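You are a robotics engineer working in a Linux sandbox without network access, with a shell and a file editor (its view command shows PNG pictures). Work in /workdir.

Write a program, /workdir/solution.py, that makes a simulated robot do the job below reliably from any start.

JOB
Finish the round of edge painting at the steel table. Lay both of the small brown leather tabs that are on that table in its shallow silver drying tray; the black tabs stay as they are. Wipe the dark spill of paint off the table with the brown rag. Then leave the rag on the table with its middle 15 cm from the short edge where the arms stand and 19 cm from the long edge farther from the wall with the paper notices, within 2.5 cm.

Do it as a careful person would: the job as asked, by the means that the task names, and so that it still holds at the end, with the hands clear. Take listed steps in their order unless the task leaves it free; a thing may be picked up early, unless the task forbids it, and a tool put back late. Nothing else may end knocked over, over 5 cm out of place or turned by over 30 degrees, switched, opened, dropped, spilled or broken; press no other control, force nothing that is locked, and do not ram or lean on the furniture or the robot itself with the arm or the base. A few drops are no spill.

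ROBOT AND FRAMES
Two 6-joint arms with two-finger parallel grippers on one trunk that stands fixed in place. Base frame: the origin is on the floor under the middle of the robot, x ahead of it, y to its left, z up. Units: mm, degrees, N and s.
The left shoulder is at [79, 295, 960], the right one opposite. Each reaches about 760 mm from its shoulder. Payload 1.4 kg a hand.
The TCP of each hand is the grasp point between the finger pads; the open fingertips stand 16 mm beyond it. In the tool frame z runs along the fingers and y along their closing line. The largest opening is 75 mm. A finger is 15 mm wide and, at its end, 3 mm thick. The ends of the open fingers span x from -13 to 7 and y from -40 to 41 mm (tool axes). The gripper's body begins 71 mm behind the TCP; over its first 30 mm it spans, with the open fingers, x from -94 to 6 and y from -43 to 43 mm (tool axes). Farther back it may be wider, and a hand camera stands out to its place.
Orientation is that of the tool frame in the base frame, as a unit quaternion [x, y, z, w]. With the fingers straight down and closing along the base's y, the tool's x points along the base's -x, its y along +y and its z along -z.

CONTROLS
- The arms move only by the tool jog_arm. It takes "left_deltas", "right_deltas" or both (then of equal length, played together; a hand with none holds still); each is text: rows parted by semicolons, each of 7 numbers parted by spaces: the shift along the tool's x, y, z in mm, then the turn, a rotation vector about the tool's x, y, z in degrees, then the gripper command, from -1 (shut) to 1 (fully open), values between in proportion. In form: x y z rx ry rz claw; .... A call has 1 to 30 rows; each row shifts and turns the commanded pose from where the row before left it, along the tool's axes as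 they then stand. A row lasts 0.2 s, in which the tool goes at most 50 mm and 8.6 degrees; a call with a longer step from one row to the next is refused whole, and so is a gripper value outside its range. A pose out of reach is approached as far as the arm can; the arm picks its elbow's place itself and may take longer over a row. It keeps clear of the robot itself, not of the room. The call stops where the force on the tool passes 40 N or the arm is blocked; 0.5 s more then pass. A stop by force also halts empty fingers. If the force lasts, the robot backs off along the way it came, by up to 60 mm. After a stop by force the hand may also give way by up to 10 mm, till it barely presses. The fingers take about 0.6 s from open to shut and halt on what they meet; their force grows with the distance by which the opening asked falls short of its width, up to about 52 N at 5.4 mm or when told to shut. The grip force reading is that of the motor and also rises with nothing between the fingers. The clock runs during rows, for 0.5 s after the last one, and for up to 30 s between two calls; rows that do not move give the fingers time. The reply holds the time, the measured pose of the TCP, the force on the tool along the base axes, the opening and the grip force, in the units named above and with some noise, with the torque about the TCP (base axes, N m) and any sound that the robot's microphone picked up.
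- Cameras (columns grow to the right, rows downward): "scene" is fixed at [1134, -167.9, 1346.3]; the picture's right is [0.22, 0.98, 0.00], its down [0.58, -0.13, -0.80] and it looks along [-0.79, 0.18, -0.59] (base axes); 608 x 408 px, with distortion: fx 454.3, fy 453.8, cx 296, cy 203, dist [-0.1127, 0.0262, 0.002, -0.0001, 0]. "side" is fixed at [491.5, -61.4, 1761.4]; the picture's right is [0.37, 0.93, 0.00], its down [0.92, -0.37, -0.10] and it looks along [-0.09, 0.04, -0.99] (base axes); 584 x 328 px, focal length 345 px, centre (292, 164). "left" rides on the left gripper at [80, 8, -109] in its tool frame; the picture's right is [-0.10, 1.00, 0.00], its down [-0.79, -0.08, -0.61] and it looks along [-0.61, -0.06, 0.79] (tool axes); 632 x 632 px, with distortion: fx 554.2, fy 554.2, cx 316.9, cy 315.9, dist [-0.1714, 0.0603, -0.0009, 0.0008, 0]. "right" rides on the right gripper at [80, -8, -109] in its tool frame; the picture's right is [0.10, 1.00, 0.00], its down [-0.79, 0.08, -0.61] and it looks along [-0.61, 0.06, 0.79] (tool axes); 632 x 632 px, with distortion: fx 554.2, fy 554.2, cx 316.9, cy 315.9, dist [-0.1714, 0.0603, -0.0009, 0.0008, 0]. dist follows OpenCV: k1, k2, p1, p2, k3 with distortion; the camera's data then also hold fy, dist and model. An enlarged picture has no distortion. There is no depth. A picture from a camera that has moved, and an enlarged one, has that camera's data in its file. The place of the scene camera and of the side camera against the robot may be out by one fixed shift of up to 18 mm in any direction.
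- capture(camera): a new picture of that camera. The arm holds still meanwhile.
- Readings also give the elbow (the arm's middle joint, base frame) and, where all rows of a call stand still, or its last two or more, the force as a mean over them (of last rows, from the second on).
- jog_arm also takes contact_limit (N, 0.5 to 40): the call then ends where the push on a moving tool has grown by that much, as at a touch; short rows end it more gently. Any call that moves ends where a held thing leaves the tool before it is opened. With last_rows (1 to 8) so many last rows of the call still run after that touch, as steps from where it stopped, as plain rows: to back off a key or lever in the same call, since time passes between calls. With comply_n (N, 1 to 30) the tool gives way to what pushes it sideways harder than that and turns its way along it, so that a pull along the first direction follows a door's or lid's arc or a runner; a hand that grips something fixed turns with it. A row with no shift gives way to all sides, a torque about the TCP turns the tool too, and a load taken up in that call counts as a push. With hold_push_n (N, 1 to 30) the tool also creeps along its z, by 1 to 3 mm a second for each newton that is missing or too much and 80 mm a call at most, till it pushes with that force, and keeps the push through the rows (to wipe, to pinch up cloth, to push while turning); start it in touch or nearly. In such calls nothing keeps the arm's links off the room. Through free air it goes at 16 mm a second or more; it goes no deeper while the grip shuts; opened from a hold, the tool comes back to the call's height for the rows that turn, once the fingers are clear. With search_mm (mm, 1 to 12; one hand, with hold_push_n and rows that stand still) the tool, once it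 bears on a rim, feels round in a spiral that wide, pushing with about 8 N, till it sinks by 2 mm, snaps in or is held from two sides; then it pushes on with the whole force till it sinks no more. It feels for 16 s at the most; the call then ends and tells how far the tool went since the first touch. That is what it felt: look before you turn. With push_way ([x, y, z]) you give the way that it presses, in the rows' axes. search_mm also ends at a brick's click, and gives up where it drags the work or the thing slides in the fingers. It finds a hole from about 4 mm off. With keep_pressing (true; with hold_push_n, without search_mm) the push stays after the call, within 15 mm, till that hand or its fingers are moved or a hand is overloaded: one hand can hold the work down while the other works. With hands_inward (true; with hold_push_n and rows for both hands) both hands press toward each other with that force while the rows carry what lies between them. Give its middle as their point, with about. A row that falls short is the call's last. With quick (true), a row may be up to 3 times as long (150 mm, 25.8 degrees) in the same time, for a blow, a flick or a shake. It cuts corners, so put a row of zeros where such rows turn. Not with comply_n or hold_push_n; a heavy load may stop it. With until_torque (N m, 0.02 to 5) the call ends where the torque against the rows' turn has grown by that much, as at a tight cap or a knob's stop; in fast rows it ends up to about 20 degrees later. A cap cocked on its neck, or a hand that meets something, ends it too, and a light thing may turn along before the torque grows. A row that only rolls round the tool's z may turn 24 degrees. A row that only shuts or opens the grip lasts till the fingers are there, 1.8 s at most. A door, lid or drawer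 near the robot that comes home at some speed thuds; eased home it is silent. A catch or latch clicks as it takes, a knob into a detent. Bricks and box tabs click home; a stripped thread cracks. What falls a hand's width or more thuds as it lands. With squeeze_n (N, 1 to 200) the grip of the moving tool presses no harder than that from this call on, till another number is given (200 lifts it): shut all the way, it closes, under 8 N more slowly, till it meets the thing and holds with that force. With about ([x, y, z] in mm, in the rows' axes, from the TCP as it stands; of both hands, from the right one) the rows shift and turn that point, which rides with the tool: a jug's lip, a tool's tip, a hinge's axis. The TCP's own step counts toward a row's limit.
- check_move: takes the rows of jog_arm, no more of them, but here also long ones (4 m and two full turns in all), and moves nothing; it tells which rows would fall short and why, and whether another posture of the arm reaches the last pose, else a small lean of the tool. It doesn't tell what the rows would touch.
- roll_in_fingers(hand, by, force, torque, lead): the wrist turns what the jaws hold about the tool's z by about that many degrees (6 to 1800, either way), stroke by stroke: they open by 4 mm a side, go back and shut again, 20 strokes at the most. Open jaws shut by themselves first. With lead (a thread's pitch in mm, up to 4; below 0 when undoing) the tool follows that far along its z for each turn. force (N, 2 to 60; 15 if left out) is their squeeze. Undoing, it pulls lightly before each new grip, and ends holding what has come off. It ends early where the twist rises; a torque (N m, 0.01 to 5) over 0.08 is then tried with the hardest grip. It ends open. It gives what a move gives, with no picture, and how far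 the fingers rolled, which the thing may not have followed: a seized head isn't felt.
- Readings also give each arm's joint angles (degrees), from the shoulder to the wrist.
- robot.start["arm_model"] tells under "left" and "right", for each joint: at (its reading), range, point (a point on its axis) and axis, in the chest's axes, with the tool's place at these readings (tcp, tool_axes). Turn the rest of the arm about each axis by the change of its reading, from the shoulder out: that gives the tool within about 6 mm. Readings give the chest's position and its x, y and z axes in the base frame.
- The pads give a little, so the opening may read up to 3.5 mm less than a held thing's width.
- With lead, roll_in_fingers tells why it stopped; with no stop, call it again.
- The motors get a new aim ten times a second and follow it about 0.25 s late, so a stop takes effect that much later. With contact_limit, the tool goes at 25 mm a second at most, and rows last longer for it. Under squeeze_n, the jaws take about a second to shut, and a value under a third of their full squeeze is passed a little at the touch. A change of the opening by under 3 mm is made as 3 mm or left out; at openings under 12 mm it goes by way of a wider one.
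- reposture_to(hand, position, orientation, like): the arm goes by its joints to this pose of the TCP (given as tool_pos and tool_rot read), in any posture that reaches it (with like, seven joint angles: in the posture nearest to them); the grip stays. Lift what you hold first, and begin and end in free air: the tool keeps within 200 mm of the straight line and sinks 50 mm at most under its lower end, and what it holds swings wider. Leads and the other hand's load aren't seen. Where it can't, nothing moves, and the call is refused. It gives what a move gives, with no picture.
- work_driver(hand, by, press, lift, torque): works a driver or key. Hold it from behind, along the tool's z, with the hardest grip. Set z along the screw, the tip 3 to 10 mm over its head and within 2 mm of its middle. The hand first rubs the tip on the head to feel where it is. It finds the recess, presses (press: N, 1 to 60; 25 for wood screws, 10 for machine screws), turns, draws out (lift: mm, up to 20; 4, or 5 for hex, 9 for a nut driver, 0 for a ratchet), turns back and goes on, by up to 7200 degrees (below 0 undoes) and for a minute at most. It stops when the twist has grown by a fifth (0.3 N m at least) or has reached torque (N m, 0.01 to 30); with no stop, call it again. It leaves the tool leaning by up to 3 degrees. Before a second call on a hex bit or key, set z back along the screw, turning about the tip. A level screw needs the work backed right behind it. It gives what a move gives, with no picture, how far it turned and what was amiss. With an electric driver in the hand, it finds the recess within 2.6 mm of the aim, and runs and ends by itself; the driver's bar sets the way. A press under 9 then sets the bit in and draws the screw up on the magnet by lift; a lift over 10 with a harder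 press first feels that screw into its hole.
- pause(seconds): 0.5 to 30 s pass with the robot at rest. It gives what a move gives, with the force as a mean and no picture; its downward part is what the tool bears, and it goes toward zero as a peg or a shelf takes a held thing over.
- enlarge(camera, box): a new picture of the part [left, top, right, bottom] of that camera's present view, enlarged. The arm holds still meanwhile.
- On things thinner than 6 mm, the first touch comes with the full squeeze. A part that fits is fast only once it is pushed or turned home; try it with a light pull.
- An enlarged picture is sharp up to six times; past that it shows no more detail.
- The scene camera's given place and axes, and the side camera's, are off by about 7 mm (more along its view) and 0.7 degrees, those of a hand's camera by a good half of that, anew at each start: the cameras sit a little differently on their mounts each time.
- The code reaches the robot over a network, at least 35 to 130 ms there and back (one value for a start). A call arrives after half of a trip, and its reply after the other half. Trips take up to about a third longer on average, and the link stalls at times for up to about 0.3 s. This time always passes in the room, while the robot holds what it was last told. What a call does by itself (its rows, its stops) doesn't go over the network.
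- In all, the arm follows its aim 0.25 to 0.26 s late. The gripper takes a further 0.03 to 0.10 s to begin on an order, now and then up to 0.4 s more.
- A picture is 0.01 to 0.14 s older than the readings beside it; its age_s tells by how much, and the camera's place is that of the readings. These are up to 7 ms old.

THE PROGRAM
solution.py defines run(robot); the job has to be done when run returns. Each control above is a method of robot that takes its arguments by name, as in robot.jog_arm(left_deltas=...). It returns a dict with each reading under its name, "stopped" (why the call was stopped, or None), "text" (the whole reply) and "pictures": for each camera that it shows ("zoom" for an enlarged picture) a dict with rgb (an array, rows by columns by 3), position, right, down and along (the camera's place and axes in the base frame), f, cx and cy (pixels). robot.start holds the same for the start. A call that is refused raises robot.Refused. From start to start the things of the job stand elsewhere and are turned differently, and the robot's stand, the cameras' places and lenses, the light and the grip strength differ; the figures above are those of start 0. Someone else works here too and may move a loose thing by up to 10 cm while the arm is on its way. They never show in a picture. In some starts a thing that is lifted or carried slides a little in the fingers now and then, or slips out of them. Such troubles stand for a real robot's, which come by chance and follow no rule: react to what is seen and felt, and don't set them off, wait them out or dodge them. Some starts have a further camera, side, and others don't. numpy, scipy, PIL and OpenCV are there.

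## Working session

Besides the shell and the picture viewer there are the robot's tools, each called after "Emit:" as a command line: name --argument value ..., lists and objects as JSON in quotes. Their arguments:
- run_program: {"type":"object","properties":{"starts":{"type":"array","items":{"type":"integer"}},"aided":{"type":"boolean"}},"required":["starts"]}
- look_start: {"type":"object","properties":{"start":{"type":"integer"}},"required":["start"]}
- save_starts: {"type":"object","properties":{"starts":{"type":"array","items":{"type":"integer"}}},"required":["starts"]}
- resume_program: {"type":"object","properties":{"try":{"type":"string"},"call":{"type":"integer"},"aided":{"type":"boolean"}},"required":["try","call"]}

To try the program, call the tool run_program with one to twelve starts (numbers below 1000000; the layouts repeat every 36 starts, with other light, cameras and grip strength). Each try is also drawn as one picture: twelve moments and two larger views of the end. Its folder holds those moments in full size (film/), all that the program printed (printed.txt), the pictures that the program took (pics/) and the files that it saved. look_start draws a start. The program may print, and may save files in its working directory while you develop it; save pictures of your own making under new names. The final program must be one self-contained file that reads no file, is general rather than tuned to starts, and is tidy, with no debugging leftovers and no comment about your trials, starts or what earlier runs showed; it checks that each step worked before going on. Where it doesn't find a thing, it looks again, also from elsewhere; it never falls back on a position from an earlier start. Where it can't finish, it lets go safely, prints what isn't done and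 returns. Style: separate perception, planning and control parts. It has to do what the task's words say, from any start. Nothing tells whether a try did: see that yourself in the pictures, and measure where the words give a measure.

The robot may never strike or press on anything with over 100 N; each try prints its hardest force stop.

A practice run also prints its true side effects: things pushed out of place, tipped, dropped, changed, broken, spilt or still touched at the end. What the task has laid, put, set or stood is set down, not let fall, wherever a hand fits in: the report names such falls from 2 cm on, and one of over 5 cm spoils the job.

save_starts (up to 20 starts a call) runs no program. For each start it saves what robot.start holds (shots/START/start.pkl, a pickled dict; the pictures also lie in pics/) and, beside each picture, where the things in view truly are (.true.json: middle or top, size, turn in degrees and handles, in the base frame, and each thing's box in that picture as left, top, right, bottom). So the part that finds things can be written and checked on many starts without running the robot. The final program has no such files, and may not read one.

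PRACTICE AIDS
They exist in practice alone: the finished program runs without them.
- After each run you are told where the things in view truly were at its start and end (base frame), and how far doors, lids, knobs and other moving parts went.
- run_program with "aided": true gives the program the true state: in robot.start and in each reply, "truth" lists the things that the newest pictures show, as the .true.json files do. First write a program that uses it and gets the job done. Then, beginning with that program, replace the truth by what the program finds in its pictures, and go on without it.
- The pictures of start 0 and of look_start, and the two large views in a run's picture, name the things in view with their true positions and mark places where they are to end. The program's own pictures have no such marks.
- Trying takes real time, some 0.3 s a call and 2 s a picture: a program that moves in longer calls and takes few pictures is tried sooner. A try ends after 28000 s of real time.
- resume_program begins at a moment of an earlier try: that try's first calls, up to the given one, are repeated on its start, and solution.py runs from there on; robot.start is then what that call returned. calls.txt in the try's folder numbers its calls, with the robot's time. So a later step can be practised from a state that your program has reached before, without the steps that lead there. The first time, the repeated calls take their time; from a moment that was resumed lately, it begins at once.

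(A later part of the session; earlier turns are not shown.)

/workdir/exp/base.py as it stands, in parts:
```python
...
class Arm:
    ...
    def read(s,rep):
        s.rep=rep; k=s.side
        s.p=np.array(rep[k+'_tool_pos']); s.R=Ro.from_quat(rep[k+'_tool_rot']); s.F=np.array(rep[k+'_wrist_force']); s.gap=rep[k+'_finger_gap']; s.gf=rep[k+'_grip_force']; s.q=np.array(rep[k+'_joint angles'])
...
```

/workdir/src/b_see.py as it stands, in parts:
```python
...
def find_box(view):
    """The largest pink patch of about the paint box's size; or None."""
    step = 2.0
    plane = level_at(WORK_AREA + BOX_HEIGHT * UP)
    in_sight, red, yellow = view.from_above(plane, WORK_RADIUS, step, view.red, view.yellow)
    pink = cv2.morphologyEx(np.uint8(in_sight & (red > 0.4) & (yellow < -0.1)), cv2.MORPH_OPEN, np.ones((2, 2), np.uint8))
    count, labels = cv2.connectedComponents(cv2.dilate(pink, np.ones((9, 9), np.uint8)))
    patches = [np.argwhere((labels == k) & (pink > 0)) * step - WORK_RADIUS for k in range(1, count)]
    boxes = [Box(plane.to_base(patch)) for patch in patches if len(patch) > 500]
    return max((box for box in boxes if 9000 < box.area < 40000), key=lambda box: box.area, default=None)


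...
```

```bash
cd /workdir && cat src/c_plan.py src/d_arm.py
```

```text
# ------------------------------------------------------------------ planning

FINGERS_DOWN = Rotation.from_quat([0, 1, 0, 0])
LEANS = (0, 6, 12, 18, 24, 30, 36)


def hand_rot(yaw, lean=0.0, toward=None):
    """Fingers down and turned by yaw; their tips swung out by lean, toward that bearing or else straight ahead."""
    return turn(heading((yaw if toward is None else toward) + 90), -lean) * turn(UP, yaw) * FINGERS_DOWN


def poses_on(spot, tool_point, yaw, toward=None, leans=LEANS):
    """Poses that put a point of the tool frame on a spot, the most upright first."""
    rots = [hand_rot(yaw, lean, toward) for lean in leans]
    return [(spot - rot.apply(tool_point), rot) for rot in rots]


def in_sight_at(distance):
    """The point of the tool frame that the hand's camera sees at that distance, well clear of the fingers."""
    return HAND_CAMERA + distance * np.array([-0.36, 0.0, 0.93])


def search_spots(near, shoulder):
    """Spots for a hand to look at: the likeliest, then all of its side of the work area, outward from there."""
    grid = [WORK_AREA + [x, y, 0] for x in (-140, 0, 140) for y in range(-420, 421, 140)]
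    grid = [spot for spot in grid if apart(spot, shoulder) < 720]
    return [np.array([near[0], near[1], TABLE_Z])] + sorted(grid, key=lambda spot: apart(spot, near))


def pinch_axes(tab, yaw):
    """Axes for a hand that is turned by yaw against a tab: y along the closing line, z as upright as that allows."""
    y = tab.axes.apply(heading(yaw + 90))
    x = heading(bearing(y) - 90)
    return Rotation.from_matrix(np.array([x, y, np.cross(x, y)]).T)


def box_room(box, pose, gap, sight=False):
    """How far the paint box is from the hand at a pose, and, with sight, from its camera's view of the fingertips."""
    pos, rot = pose
    bodies = hand_bodies(gap) + [HAND_CAMERA + [[x, y, z] for x in (-20, 20) for y in (-30, 30) for z in (-20, 20)]]
    if sight:
        bodies.append(np.array([HAND_CAMERA, FINGERTIP + [10, -8, 0], FINGERTIP + [10, 8, 0]]))
    shares = np.linspace(0, 1, 9)[:, None, None, None]
    points = pos + rot.apply(np.vstack([(shares * body + (1 - shares) * body[:, None]).reshape(-1, 3) for body in bodies]))
    low = points[points[:, 2] < TABLE_Z + BOX_HEIGHT + 8]
    return box.distance(low).min() if box is not None and len(low) else np.inf


@dataclass
class Pinch:
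    """A way to take a tab at its middle."""
    yaw: float          # of the hand against the tab
    spot: np.ndarray    # of the middle between the fingertips, in the tab's axes
    gap: float
    width: float        # of the tab between the fingers
    merit: float
    lean: float = 0.0

    def way_down(self, tab):
        return pinch_axes(tab, self.yaw).apply(-UP)

    def slant(self, tab):
        """The angle between the ends of the fingers and the tab's face."""
        x, _, z = pinch_axes(tab, self.yaw).inv().apply(tab.normal)
        return self.lean + np.degrees(np.arctan2(x, z))

    def pose(self, tab, height):
        """The tool's pose with the fingertips this high over the tab's face. Aslant, their lower corners take it."""
        rot = pinch_axes(tab, self.yaw) * hand_rot(0, self.lean)
        corner = FINGERTIP + [np.clip(self.slant(tab) / 4, -8, 3), 0, 0]
        return tab.to_base(self.spot) - height * self.way_down(tab) - rot.apply(corner), rot

    def is_over(self, tab, pos):
        along, across, _ = pinch_axes(tab, self.yaw).inv().apply(pos - self.pose(tab, 0)[0])
        return abs(along) < 1.8 and abs(across) < 1.1


def finger_room(clearance, start, out, along):
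    """The best distance of one open finger from the tab's side, and the margin that it has there."""
    best = (-np.inf, 0.0)
    for distance in np.arange(2.0, 4.1, 0.5):
        swept = np.array([start + out * d + along * s
                          for d in np.arange(1.0, distance + 3.6, 0.5) for s in np.linspace(-5.5, 5.5, 12)])
        best = max(best, (min(distance, 3.0, clearance.least(swept)) - 0.05 * abs(distance - 3.0), distance))
    return best


def plan_pinch(tab, yaw, clearance):
    """The upright pinch with the most room for the fingers, with the hand turned by yaw against the tab."""
    by_sides = yaw % 180 == 0
    width = TAB_SIZE[1] if by_sides else TAB_SIZE[0]
    along, out = heading(yaw)[:2], heading(yaw + 90)[:2]
    (room_a, a), (room_b, b) = (finger_room(clearance, way * width / 2, way, along) for way in (out, -out))
    return Pinch(yaw, out * (a - b) / 2, width + a + b, width, min(room_a, room_b) - (0 if by_sides else 1.5))


def plan_pinches(tab, clearance, box, arm_bearing, failed):
    """Ways to take the tab that keep off the paint box, the best first; those like the failed ones come later."""
    pinches = []
    for yaw in (0, 90, 180, 270):
        closing = tab.axes.apply(heading(yaw + 90))
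        twist = abs((bearing(closing) - 90 - arm_bearing + 180) % 360 - 180)
        roll = np.degrees(np.arcsin(abs(closing[2])))
        if twist > 116 or roll > 35:
            continue
        upright = plan_pinch(tab, yaw, clearance)
        for lean in range(-18, 31, 6):
            pinch = replace(upright, lean=lean)
            pos, rot = pinch.pose(tab, -3)
            room = box_room(box, (pos, rot), pinch.gap, sight=True)
            likeness = sum(max(1 - (rot.inv() * other).magnitude(), 0) for other in failed)
            pinch.merit -= 0.001 * (3 * twist + 4 * roll ** 2 + lean ** 2 + 2 * min(abs(pinch.slant(tab)), 30) ** 2)
            pinch.merit -= 0.3 * max(8 - room, 0) + 2.5 * likeness
            if room > 0:
                pinches.append(pinch)
    return sorted(pinches, key=lambda pinch: -pinch.merit)


def stroke_over(tab):
    """A line for the shut fingertips that pushes the top of a steeply standing tab the way it leans."""
    top = max(tab.to_base(outline_points(*TAB_FACE, 60)[0]), key=lambda point: point[2])
    way = -heading(bearing(tab.normal))
    return top - 4 * UP - 14 * way, top - 4 * UP + 12 * way


def free_spots_in(tray, laid, shoulder):
    """Spots on the tray's floor, away from the tabs that lie there: one on its middle line, then a nearer one."""
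    def best(offsets):
        spots = [tray.to_base([x, y, 2 - TRAY_SIZE[2]]) for x, y in offsets]
        return max(spots, key=lambda spot: min([60] + [apart(spot, tray.to_base(tab)) for tab in laid])
                   - 0.2 * apart(spot, shoulder))

    return [best((x, 0) for x in range(-35, 36, 10)), best((x, y) for x in (-50, -10) for y in (-25, 25))]


def carry_path(start, end, box, haste):
    """Poses from one to the other at the same height: straight, but round the paint box. With haste, turning early."""
    (pos, rot), (end_pos, end_rot) = start, end
    swing = (rot.inv() * end_rot).as_rotvec(degrees=True)
    tip, end_tip = pos + rot.apply(FINGERTIP), end_pos + end_rot.apply(FINGERTIP)
    count = int(apart(tip, end_tip) / 30) + 1
    path = []
    for share in np.arange(1, count) / count:
        place = (1 - share) * tip * [1, 1, 0] + share * end_tip * [1, 1, 0] + end_tip * UP
        while box is not None and box.distance(place) < 55:
            place += 2 * heading(bearing(place - box.middle))
        turned = rot * turn(swing, min(haste * share, 1))
        path.append((place - turned.apply(FINGERTIP), turned))
    return path + [end]


def wipe_strokes(spill):
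    """Places for the rag's middle: to and fro over the spill, in lanes side by side, to end beyond it."""
    lanes = (0, 0, -14, -14, 14, 14) * 2
    return [spill.middle + [lane, 60 * (-1) ** k, 0] for k, lane in enumerate(lanes)] + [spill.middle + [0, 115, 0]]


def shift_to_place(measures):
    """The shift that brings the rag to its place, from several cameras' measures, the surest first; or None."""
    shift = np.zeros(3)
    for way, wanted in RAG_PLACE.items():
        distances = np.array([measure[way] for measure in measures if way in measure])
        if not len(distances):
            return None
        agree = np.abs(distances - distances[:, None]) < 25
        shift += heading(way) * (distances[agree[agree.sum(axis=1).argmax()]].mean() - wanted)
    return shift


# ------------------------------------------------------------------- control

class Camera:
    """A fixed camera. Its offset is a correction of its given place."""

    def __init__(self, robot, name):
        self.robot, self.name = robot, name
        self.offset = np.zeros(3)

    def _view(self, picture, cast=None):
        return View(picture, self.offset, cast)

    def look(self):
        return self._view(self.robot.capture(camera=self.name)["pictures"][self.name])

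    def look_closer(self, view, point, radius):
        reply = self.robot.enlarge(camera=self.name, box=view.box_round(point, radius))
        return self._view(reply["pictures"]["zoom"], view.cast)


class HandCamera(Camera):
    """A camera that rides on a hand. Its offset is in the tool's axes."""

    def __init__(self, arm):
        super().__init__(arm.robot, arm.side)
        self.arm = arm
        self.calibrated = False

    def _view(self, picture, cast=None):
        arm = self.arm
        righted = {axis: arm.hidden_tilt.apply(picture[axis]) for axis in ("right", "down", "along")}
        righted["position"] = arm.pos + arm.hidden_tilt.apply(picture["position"] - arm.pos)
        bodies = [arm.pos + arm.rot.apply(body) for body in hand_bodies(arm.gap)]
        return View({**picture, **righted}, arm.rot.apply(self.offset), cast, bodies)

    def calibrate(self):
        """Find the offset from the fingertips, where they stand out from what is behind them."""
        if not self.calibrated:
            offset = measure_camera_offset(self.look(), self.arm.pos, self.arm.rot, self.arm.gap)
            if offset is not None:
                self.offset, self.calibrated = offset, True


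class Arm:
    """One arm with its hand and camera. Keeps track of the commanded pose (the aim) beside the measured one."""

    def __init__(self, robot, side):
        self.robot, self.side = robot, side
        self.shoulder = np.array(robot.start["arm_model"][side]["point"][0]) + robot.start["chest position"]
        self.hidden_tilt = Rotation.identity()      # turns the hand as it is read into the hand as it is
        self.levelled = False
        self._read(robot.start)
        self.aim_pos, self.aim_rot, self.aim_gap = self.pos, self.rot, FULL_GAP
        self.pushing = False
        self.camera = HandCamera(self)

    def _read(self, reply):
        self.pos = np.array(reply[f"{self.side}_tool_pos"], float)
        self.rot = self.hidden_tilt * Rotation.from_quat(reply[f"{self.side}_tool_rot"])
        self.gap = reply[f"{self.side}_finger_gap"]
        self.joints = list(reply[f"{self.side}_joint angles"])

    @property
    def tip(self):
        return self.pos + self.rot.apply(FINGERTIP)

    @property
    def holding(self):
        return self.aim_gap == 0 and self.gap > 1.0

    def bearing_to(self, place):
        return bearing(place - self.shoulder)

    def level_by(self, normal):
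        """Learn the hand's hidden tilt from the normal that its camera tells for a level thing."""
        self.hidden_tilt, self.levelled = Rotation.align_vectors([UP], [normal])[0], True
        self.rot, self.aim_rot = self.hidden_tilt * self.rot, self.hidden_tilt * self.aim_rot

    def _rows(self, poses, step, swing_step=8.0):
        """Rows that lead the aim straight through the poses."""
        rows, (pos, rot) = [], (self.aim_pos, self.aim_rot)
        for next_pos, next_rot in poses:
            shift, swing = next_pos - pos, (rot.inv() * next_rot).as_rotvec(degrees=True)
            count = int(max(np.linalg.norm(shift) / step, np.linalg.norm(swing) / swing_step)) + 1
            as_read = [self.hidden_tilt.inv() * rot * turn(swing, k / count) for k in range(count)]
            rows += [[*axes.inv().apply(shift / count), *(swing / count)] for axes in as_read]
            pos, rot = next_pos, next_rot
        return rows

    def _deltas(self, rows):
        claw = 2 * self.aim_gap / FULL_GAP - 1
        return {f"{self.side}_deltas": "; ".join(" ".join(f"{v:.3f}" for v in (*row, claw)) for row in rows)}

    def _jog(self, rows, **options):
        for first in range(0, len(rows), 30):
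            reply = self.robot.jog_arm(**self._deltas(rows[first:first + 30]), **options)
            self._read(reply)
            if reply["stopped"]:
                self.aim_pos, self.aim_rot = self.pos, self.rot
                raise Trouble(f"the {self.side} arm was {reply['stopped']}")

    def can_follow(self, *poses):
        """Whether the arm reaches the poses, with some reach to spare."""
        farther = [(pos + 12 * heading(self.bearing_to(pos)), rot) for pos, rot in poses]
        return "every row is in reach" in self.robot.check_move(**self._deltas(self._rows(farther, 120, 30)))["text"]

    def follow(self, *poses, step=35.0, gap=None, **options):
        """Move through the poses in straight lines."""
        if gap is not None:
            self.aim_gap = gap
        self._jog(self._rows(poses, step) + [[0] * 6], **options)
        self.aim_pos, self.aim_rot = poses[-1]

    def carry(self, *poses, **options):
        """Move a held thing through the poses; tell whether that went without a stop."""
        try:
            self.follow(*poses, **options)
        except Trouble:
            self.hold()
            return False
        return True

    def shift(self, by, step=35.0, **options):
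        self.follow((self.aim_pos + by, self.aim_rot), step=step, **options)

    def set_gap(self, gap, **options):
        self.aim_gap = gap
        self._jog([[0] * 6] * 6, **options)
        if gap:
            self.aim_gap = min(self.gap, FULL_GAP)

    def grip(self, force):
        """Shut the fingers with that force, and again where that was cut short because a thing shifted in them."""
        try:
            self.set_gap(0, squeeze_n=force)
        except Trouble:
            self.set_gap(0, squeeze_n=force)

    def hold(self):
        """Grip firmly, but a thin thing just so that it still shows in the gap; tell whether a thing is held."""
        if self.gap > 5:
            self.grip(FULL_SQUEEZE)
        if self.gap <= 5:
            self.grip(8)
        return self.holding

    def rise(self):
        """Go up clear of the things on the table, drawing in a little, as the reach shrinks with height."""
        if self.aim_pos[2] < TABLE_Z + 50:
            self.shift(UP * (TABLE_Z + 55 - self.aim_pos[2]), step=12.0)
        if self.aim_pos[2] < CLEAR_Z:
            self.shift((UP - 0.25 * heading(self.bearing_to(self.pos))) * (CLEAR_Z + 5 - self.aim_pos[2]))

    def travel(self, choices, gap=FULL_GAP):
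        """Go, over the things on the table, to the first of these poses that is in reach; tell whether one was."""
        self.rise()
        for pos, rot in choices:
            route = [(pos + UP * max(CLEAR_Z - pos[2], 0), rot), (pos, rot)]
            if self.can_follow(*route):
                self.follow(*route, gap=gap)
                return True
        return False

    def point_camera(self, spot, distance, yaw=None, gap=FULL_GAP):
        """Bring the hand's camera to that distance from a spot; tell whether it got there."""
        toward = self.bearing_to(spot)
        return self.travel(poses_on(spot, in_sight_at(distance), toward if yaw is None else yaw, toward), gap)

    def park(self):
        """Let go, and go up and aside, out of the other arm's and the cameras' way."""
        self.let_go()
        place = self.shoulder + [190, 120 * np.sign(self.shoulder[1]), 50]
        self.follow((place, hand_rot(0)), gap=FULL_GAP)

    def sink_to(self, pos, way=-UP, step=3.0, press=8.0, within=np.inf):
        """Go down a line to a place in small steps, each of which steers back onto the line.

        Tells whether something held the hand up, so that it fell behind its aim by a further `press`.
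        """
        free = (self.aim_pos - self.pos) @ way
        for _ in range(int((pos - self.pos) @ way / step) + 14):
            ahead = (pos - self.pos) @ way
            aside = pos - self.pos - ahead * way
            if ahead < 0.5 and np.linalg.norm(aside) < within:
                break
            self.shift(0.8 * aside + way * np.clip(ahead + 0.5, 0.3, step), step=3.5)
            if (self.aim_pos - self.pos) @ way > free + press:
                return True
        return False

    def touch_down(self):
        if not self.sink_to(self.pos + UP * (TABLE_Z - 12 - self.tip[2]), step=5.0):
            raise Trouble(f"the {self.side} hand felt nothing under it")

    def push_down(self, force):
        """Begin to bear on what the fingers touch; the robot then sets the height of the aim by itself."""
        self.pushing = True
        self.set_gap(self.aim_gap, hold_push_n=force)

    def let_go(self):
        """Open the hand, setting down first what it holds, and rise."""
        if self.pushing:
            self.shift(8 * UP, step=2.0)
            self.set_gap(60)
            self.shift(70 * UP, step=12.0)
            self.aim_pos, self.pushing = self.pos, False
            as_read = (self.hidden_tilt.inv() * self.aim_rot).as_quat()
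            self._read(self.robot.reposture_to(hand=self.side, position=self.pos.tolist(),
                                               orientation=as_read.tolist(), like=self.joints))
        elif self.aim_gap == 0:
            self.set_down()
        self.rise()

    def set_down(self):
        """Lower what the fingers hold, easing the grip before it touches, and open them."""
        for _ in range(3):
            try:
                if not self.hold():
                    return
                self.shift(-UP * (self.aim_pos[2] - self.pos[2] + 12), step=4.0)
                touching = self.sink_to(self.pos + UP * (TABLE_Z + 15 - self.tip[2]), step=4.0)
                self.grip(2)
                if not touching:
                    self.sink_to(self.pos + UP * (TABLE_Z - 6 - self.tip[2]), step=2.5, press=6.0)
                break
            except Trouble:
                continue
        on_edge = self.holding and self.gap <= 5
        self.set_gap(max(self.gap, 15) + 10)
        if on_edge:     # stroke it over with one finger, so that it lies flat
            self.follow((self.pos + 8 * UP, self.aim_rot), step=6.0)
            self.shift(self.aim_rot.apply([0, 26, 0]) * [1, 1, 0], step=6.0)
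```

```bash
cd /workdir && cat src/e_job.py
```

```text
def look_around(arm, near, fixed_cameras=()):
    """Ever new views of the table: (view, where to search it, how far round there)."""
    for camera in fixed_cameras:
        yield camera.look(), WORK_AREA, WORK_RADIUS
    for spot in search_spots(near, arm.shoulder):
        if arm.point_camera(spot, 330):
            yield arm.camera.look(), spot, 170.0


class TabWork:
    """Lays the brown tabs in the tray."""
    COUNT = 2
    CARRY_HEIGHT = 38.0     # of the fingertips over the table
    FIRST_SQUEEZE = 4.0     # N; a harder first touch may flick the tab away

    def __init__(self, arm, fixed_cameras):
        self.arm, self.fixed_cameras = arm, fixed_cameras
        self.tray = self.box = None
        self.surveyed = False
        self.likely_place = WORK_AREA - [140, 0, 0]
        self.pinches_tried = []     # (the tab's place, the hand's orientation)

    def run(self):
        vain_searches = 0
        for _ in range(14):
            try:
                laid = self.tabs_in_tray()
                if len(laid) >= self.COUNT:
                    return
                self.calibrate_camera()
                view, tab = self.find_loose_tab()
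                self.survey()
                self.pick_up(view, tab)
                self.lay_in_tray(laid)
            except Trouble as trouble:
                print(f"Tabs: {trouble}.")
                self.arm.let_go()
                vain_searches += isinstance(trouble, NotFound)
                if vain_searches == 3:
                    break
        raise Trouble("not both brown tabs are in the tray")

    def tray_hints(self):
        """Places where the tray may be: where it was last, then where any camera makes it out."""
        if self.tray is not None:
            yield self.tray.middle
        for view, spot, reach in look_around(self.arm, WORK_AREA, self.fixed_cameras):
            self.box = find_box(view) or self.box
            tray = find_tray(view, spot, reach)
            if tray is not None:
                yield tray.middle

    def tabs_in_tray(self):
        """Look at the tray anew, from above; tell the brown tabs in it, in its own axes."""
        for hint in self.tray_hints():
            if self.arm.point_camera(hint - [35, 0, 0], 310):
                view = self.arm.camera.look()
                tray = find_tray(view, hint, 70)
                if tray is not None:
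                    self.tray = tray
                    return [tray.to_own(patch.middle) for patch in brown_patches(view) if lies_in(tray, patch.middle)]
        raise NotFound("the tray was not found")

    def calibrate_camera(self):
        """Set the hand's camera by the fingertips, over the tray, against whose plain floor they stand out."""
        arm = self.arm
        toward = arm.bearing_to(self.tray.middle)
        for back, gap in ((45, 45), (60, 35), (30, 55)):
            poses = poses_on(self.tray.middle - back * heading(toward) + 50 * UP, FINGERTIP, toward, leans=LEANS[3:])
            if not arm.camera.calibrated and arm.travel(poses, gap):
                arm.camera.calibrate()

    def survey(self):
        """With the hand's camera set, set the fixed cameras by the tray, and look at the paint box, to keep off it."""
        arm = self.arm
        if not self.surveyed:
            self.surveyed = True
            self.tabs_in_tray()
            arm.point_camera(self.likely_place, 330)
            for camera in self.fixed_cameras:
                seen = find_tray(camera.look(), self.tray.middle, 45)
                if seen is not None:
                    camera.offset += self.tray.middle - seen.middle
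        if self.box is not None and arm.point_camera(self.box.middle + BOX_HEIGHT * UP, 300):
            self.box = find_box(arm.camera.look()) or self.box

    def see_tab(self, guess, reach, same_slope=False):
        """The hand's view, and the tab within reach of the guess, or None."""
        camera = self.arm.camera
        view = camera.look()
        patch = nearest_patch(view, guess.middle, reach)
        if patch is None:
            return view, None
        return view, fit_tab(camera.look_closer(view, patch.middle, 24), Flat(patch.middle, guess.axes), same_slope)

    def see_again(self, tab, same_slope):
        view, seen = self.see_tab(tab, 15, same_slope)
        if seen is None:
            raise Trouble("the tab is not to be seen where it was")
        return view, seen

    def find_loose_tab(self):
        """A brown tab outside the tray, with a near view of it."""
        for view, spot, _ in look_around(self.arm, self.likely_place):
            patches = [patch for patch in brown_patches(view) if not lies_in(self.tray, patch.middle)]
            for patch in sorted(patches, key=lambda patch: apart(patch.middle, spot)):
                for swing in (0, 45, -45):
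                    if self.arm.point_camera(patch.middle, 225, self.arm.bearing_to(patch.middle) + swing):
                        near_view, tab = self.see_tab(patch, 45)
                        if tab is not None and not self.arm.levelled and tab.normal[2] > np.cos(np.radians(9)):
                            self.arm.level_by(tab.normal)
                            near_view, tab = self.see_tab(tab, 25)
                        if tab is not None and not lies_in(self.tray, tab.middle):
                            self.likely_place = tab.middle
                            return near_view, tab
        raise NotFound("no further brown tab was found")

    def choose_pinch(self, view, tab):
        arm = self.arm
        failed = [rot for place, rot in self.pinches_tried if apart(place, tab.middle) < 10]
        for pinch in plan_pinches(tab, Clearance(view, tab), self.box, arm.bearing_to(tab.middle), failed):
            if arm.can_follow(*(pinch.pose(tab, height) for height in (85, 45, 0))):
                self.pinches_tried.append((tab.middle, pinch.pose(tab, 0)[1]))
                return pinch
        if tab.normal[2] < np.cos(np.radians(30)):
            self.lay_flatter(tab)
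            raise Trouble("a brown tab stood too steeply to be taken")
        raise Trouble("a brown tab lies where the hand does not get at it")

    def lay_flatter(self, tab):
        arm = self.arm
        start, end = stroke_over(tab)
        poses = poses_on(start + 25 * UP, FINGERTIP, arm.bearing_to(start))
        if arm.travel([pose for pose in poses if box_room(self.box, pose, 40) > 0], gap=0):
            if not arm.sink_to(arm.pos + start - arm.tip, press=6.0, within=1.5):
                arm.shift(end - start, step=4.0)

    def reach_round(self, tab, pinch):
        """Steer the open fingers down on both sides of the tab by sight, till they touch what it lies on."""
        arm = self.arm
        arm.follow(pinch.pose(tab, 85), pinch.pose(tab, 45), gap=pinch.width + 15)
        view, tab = self.see_again(tab, same_slope=False)
        pinch = replace(plan_pinch(tab, pinch.yaw, Clearance(view, tab)), lean=pinch.lean)
        down = pinch.way_down(tab)
        arm.set_gap(pinch.gap)
        arm.follow(pinch.pose(tab, 28), step=6.0)
        for height in (11, 8, 6, 5):
            if arm.sink_to(pinch.pose(tab, height)[0], down, step=4.0, press=12.0, within=0.7):
                raise Trouble("something is in the way over the tab")
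            _, tab = self.see_again(tab, same_slope=True)
            if pinch.is_over(tab, arm.pos):
                break
        else:
            raise Trouble("the fingers did not get over the tab")
        arm.sink_to(pinch.pose(tab, -4.5)[0], down, step=1.5, press=6.5)
        if (arm.pos - pinch.pose(tab, 0)[0]) @ down < 1.0:
            raise Trouble("the fingers did not get down beside the tab")
        return down

    def pick_up(self, view, tab):
        arm = self.arm
        pinch = self.choose_pinch(view, tab)
        down = self.reach_round(tab, pinch)
        arm.grip(self.FIRST_SQUEEZE)
        on_edge = 1.0 < arm.gap < 2.5
        if not on_edge and abs(arm.gap - pinch.width + 0.8) > 1.6:
            if arm.holding:
                arm.set_gap(arm.gap + 4)
            raise Trouble("the fingers missed the tab")
        if arm.hold():
            arm.carry((arm.pos - down * (TABLE_Z + self.CARRY_HEIGHT + 6 - arm.tip[2]), arm.aim_rot), step=8.0)
        if not arm.holding or not is_brown_at(arm.camera.look(), arm.pos + arm.rot.apply(FINGERTIP - 2 * UP)):
            raise Trouble("the tab did not come up with the hand")

    def lay_in_tray(self, laid):
        """Carry the tab over the tray, see that the tray is still there, and set the tab down."""
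        arm = self.arm
        for _ in range(5):
            tray = self.tray
            arrived = self.carry_over(free_spots_in(tray, laid, arm.shoulder))
            self.likely_place = arm.tip
            if not arm.holding:
                raise Trouble("the tab slipped out of the fingers")
            found = (find_tray(camera.look(), tray.middle, 130) for camera in self.fixed_cameras)
            self.tray = next(filter(None, found), tray)
            if arrived and apart(self.tray.middle, tray.middle) < 15:
                break
        arm.let_go()

    def carry_over(self, spots):
        """Carry the tab, low, to over the first of the spots that is in reach; tell whether it got there."""
        arm = self.arm
        for spot in spots:
            for pos, rot in poses_on(spot, FINGERTIP, arm.bearing_to(spot)):
                if box_room(self.box, (pos, rot), arm.gap + 20) < 8:
                    continue
                end = pos + UP * (TABLE_Z + self.CARRY_HEIGHT - spot[2]), rot
                for haste in (2, 8, 1):
                    path = carry_path((arm.aim_pos, arm.aim_rot), end, self.box, haste)
                    if arm.can_follow(*path):
                        return arm.carry(*path)
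        raise Trouble("the tray is out of reach")


class RagWork:
    """Wipes up the spill, and leaves the rag at its place."""
    PUSH = 8.0      # N
    TRAIL = 6.0     # how far the dragged rag stays behind the aim

    def __init__(self, arm, fixed_cameras):
        self.arm, self.fixed_cameras = arm, fixed_cameras
        self.rag_middle = WORK_AREA

    def find_rag(self):
        for view, spot, reach in look_around(self.arm, self.rag_middle, self.fixed_cameras):
            rag = find_rag(view, spot, reach)
            if rag is not None:
                self.rag_middle = rag.middle
                return
        raise Trouble("the rag was not found")

    def views_of(self, place):
        """Views of a place from both sides, since the lamps' glare on the steel may hide paint."""
        for side in (65, -65):
            if self.arm.point_camera(place + [0, side, 0], 300, yaw=0):
                yield self.arm.camera.look()

    def find_spill(self):
        """The spill, made out from two places; or None."""
        arm = self.arm
        beside_rag = self.rag_middle + 100 * heading(bearing(arm.shoulder * [0, 1, 0]))
        for view, spot, reach in look_around(arm, beside_rag):
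            arm.camera.calibrate()
            hint = find_spill(view, spot, reach)
            if hint is None or hint.evidence < 0.6:
                continue
            for view in self.views_of(hint.middle):
                spill = find_spill(view, hint.middle, 40)
                if spill is not None and spill.evidence > 0.88:
                    return spill
        return None

    def take_rag(self):
        """Pinch the rag at its middle, and bear on it."""
        arm = self.arm
        for _ in range(3):
            expected = self.rag_middle
            if not arm.point_camera(expected - [15, 0, 0], 350, yaw=0):
                raise Trouble("the rag is out of reach")
            rag = find_rag(arm.camera.look(), expected, 150)
            if rag is None:
                self.find_rag()
                continue
            self.rag_middle = rag.middle
            if apart(rag.middle, expected) < 25:
                break
        else:
            raise Trouble("the rag is not to be seen where it was")
        if not arm.travel(poses_on(rag.middle + 45 * UP, FINGERTIP, 0, arm.bearing_to(rag.middle), LEANS[:4]), 60):
            raise Trouble("the rag is out of reach")
        rag = find_rag(arm.camera.look(), self.rag_middle, 100)
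        if rag is None or rag.depth_at(arm.tip) < 15:
            raise Trouble("the rag is no longer under the hand")
        arm.shift(-20 * UP, step=6.0)
        arm.touch_down()
        arm.push_down(self.PUSH)
        arm.set_gap(0, hold_push_n=self.PUSH, squeeze_n=FULL_SQUEEZE)
        arm.set_gap(0, hold_push_n=self.PUSH)
        if not arm.holding:
            raise Trouble("the fingers got no hold of the rag")

    def drag_to(self, place):
        """Slide the rag over the table, bearing on it, till its middle is at that place."""
        arm = self.arm
        by = (place - self.rag_middle) * [1, 1, 0]
        if not arm.can_follow((arm.aim_pos + by, arm.aim_rot)):
            raise Trouble("the rag's way leads out of reach")
        self.rag_middle = self.rag_middle + by
        arm.shift(by, step=15.0, hold_push_n=self.PUSH)
        if not arm.holding:
            raise Trouble("the rag slipped out of the fingers")

    def is_clean(self, spill):
        stains = [stain_left(view, spill) for view in self.views_of(spill.middle)]
        return max((stain for stain in stains if stain is not None), default=1.0) < 0.016

    def wipe(self):
        self.find_rag()
        spill = self.find_spill()
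        if spill is None:
            raise Trouble("the spill was not found, so it is not wiped up")
        for _ in range(5):
            try:
                self.take_rag()
                for place in wipe_strokes(spill):
                    self.drag_to(place)
                self.arm.let_go()
                if self.is_clean(spill):
                    return
            except Trouble as trouble:
                print(f"Wiping: {trouble}.")
                self.arm.let_go()
        raise Trouble("the spill may not be wiped up fully")

    def measure_rag(self):
        """The shift that the rag still needs. The arm ends parked."""
        arm = self.arm
        measures = []
        for distance in (400, 460):
            if arm.point_camera(self.rag_middle + [-70, 35, 0], distance, yaw=0):
                measures = [rag_to_edges(arm.camera.look(), self.rag_middle)]
                if shift_to_place(measures) is not None:
                    break
        arm.park()
        measures += [rag_to_edges(camera.look(), self.rag_middle) for camera in self.fixed_cameras]
        shift = shift_to_place(measures)
        if shift is None:
            self.find_rag()
            raise Trouble("the rag's distances from the table's edges could not be measured")
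        return shift

    def leave_rag(self):
        for _ in range(7):
            try:
                shift = self.measure_rag()
                if np.linalg.norm(shift) < 11:
                    return
                self.take_rag()
                self.drag_to(self.rag_middle + shift + self.TRAIL * heading(bearing(shift)))
            except Trouble as trouble:
                print(f"Placing the rag: {trouble}.")
            self.arm.let_go()
        raise Trouble("the rag may not lie at its place")


def run(robot):
    left, right = Arm(robot, "left"), Arm(robot, "right")
    fixed_cameras = [Camera(robot, name) for name in ("scene", "side") if name in robot.start["pictures"]]
    tabs, rag = TabWork(right, fixed_cameras), RagWork(left, fixed_cameras)
    not_done = []
    for step in (left.park, tabs.run, right.park, rag.wipe, rag.leave_rag, left.park):
        try:
            step()
        except (Trouble, robot.Refused) as trouble:
            not_done.append(str(trouble))
    print("Not done: " + "; ".join(not_done) + "." if not_done else "Done.")
```

```bash
cd /workdir && python3 - <<'EOF'
import re
p='src/b_see.py'; s=open(p).read()
old='''    pink = cv2.morphologyEx(np.uint8(in_sight & (red > 0.4) & (yellow < -0.1)), cv2.MORPH_OPEN, np.ones((2, 2), np.uint8))
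'''
new='''    pink = np.uint8(in_sight & (red > 0.4) & (yellow < -0.1))
    pink = cv2.morphologyEx(pink, cv2.MORPH_OPEN, np.ones((2, 2), np.uint8))
'''
assert old in s; open(p,'w').write(s.replace(old,new))
p='src/c_plan.py'; s=open(p).read()
old='''    points = pos + rot.apply(np.vstack([(shares * body + (1 - shares) * body[:, None]).reshape(-1, 3) for body in bodies]))
'''
new='''    chords = [(shares * body + (1 - shares) * body[:, None]).reshape(-1, 3) for body in bodies]
    points = pos + rot.apply(np.vstack(chords))
'''
assert old in s; open(p,'w').write(s.replace(old,new))
EOF
./build.sh && awk 'length>120' solution.py | wc -l && md5sum solution.py && cp solution.py exp/final_candidate_1.py && python3 -m pyflakes solution.py 2>&1 | head; ls tools
```

```text
1258 solution.py
0
ac3e8a40203e98116c45dd66f74c278c  solution.py
python3.13: No module named pyflakes
col.py
ends.py
fing.py
geo.py
held.py
lib.py
mont.py
moved.py
pnp.py
shape.py
t_fit.py
t_tray.py
tab.py
tabfit.py
truepose.py
wiped.py
```

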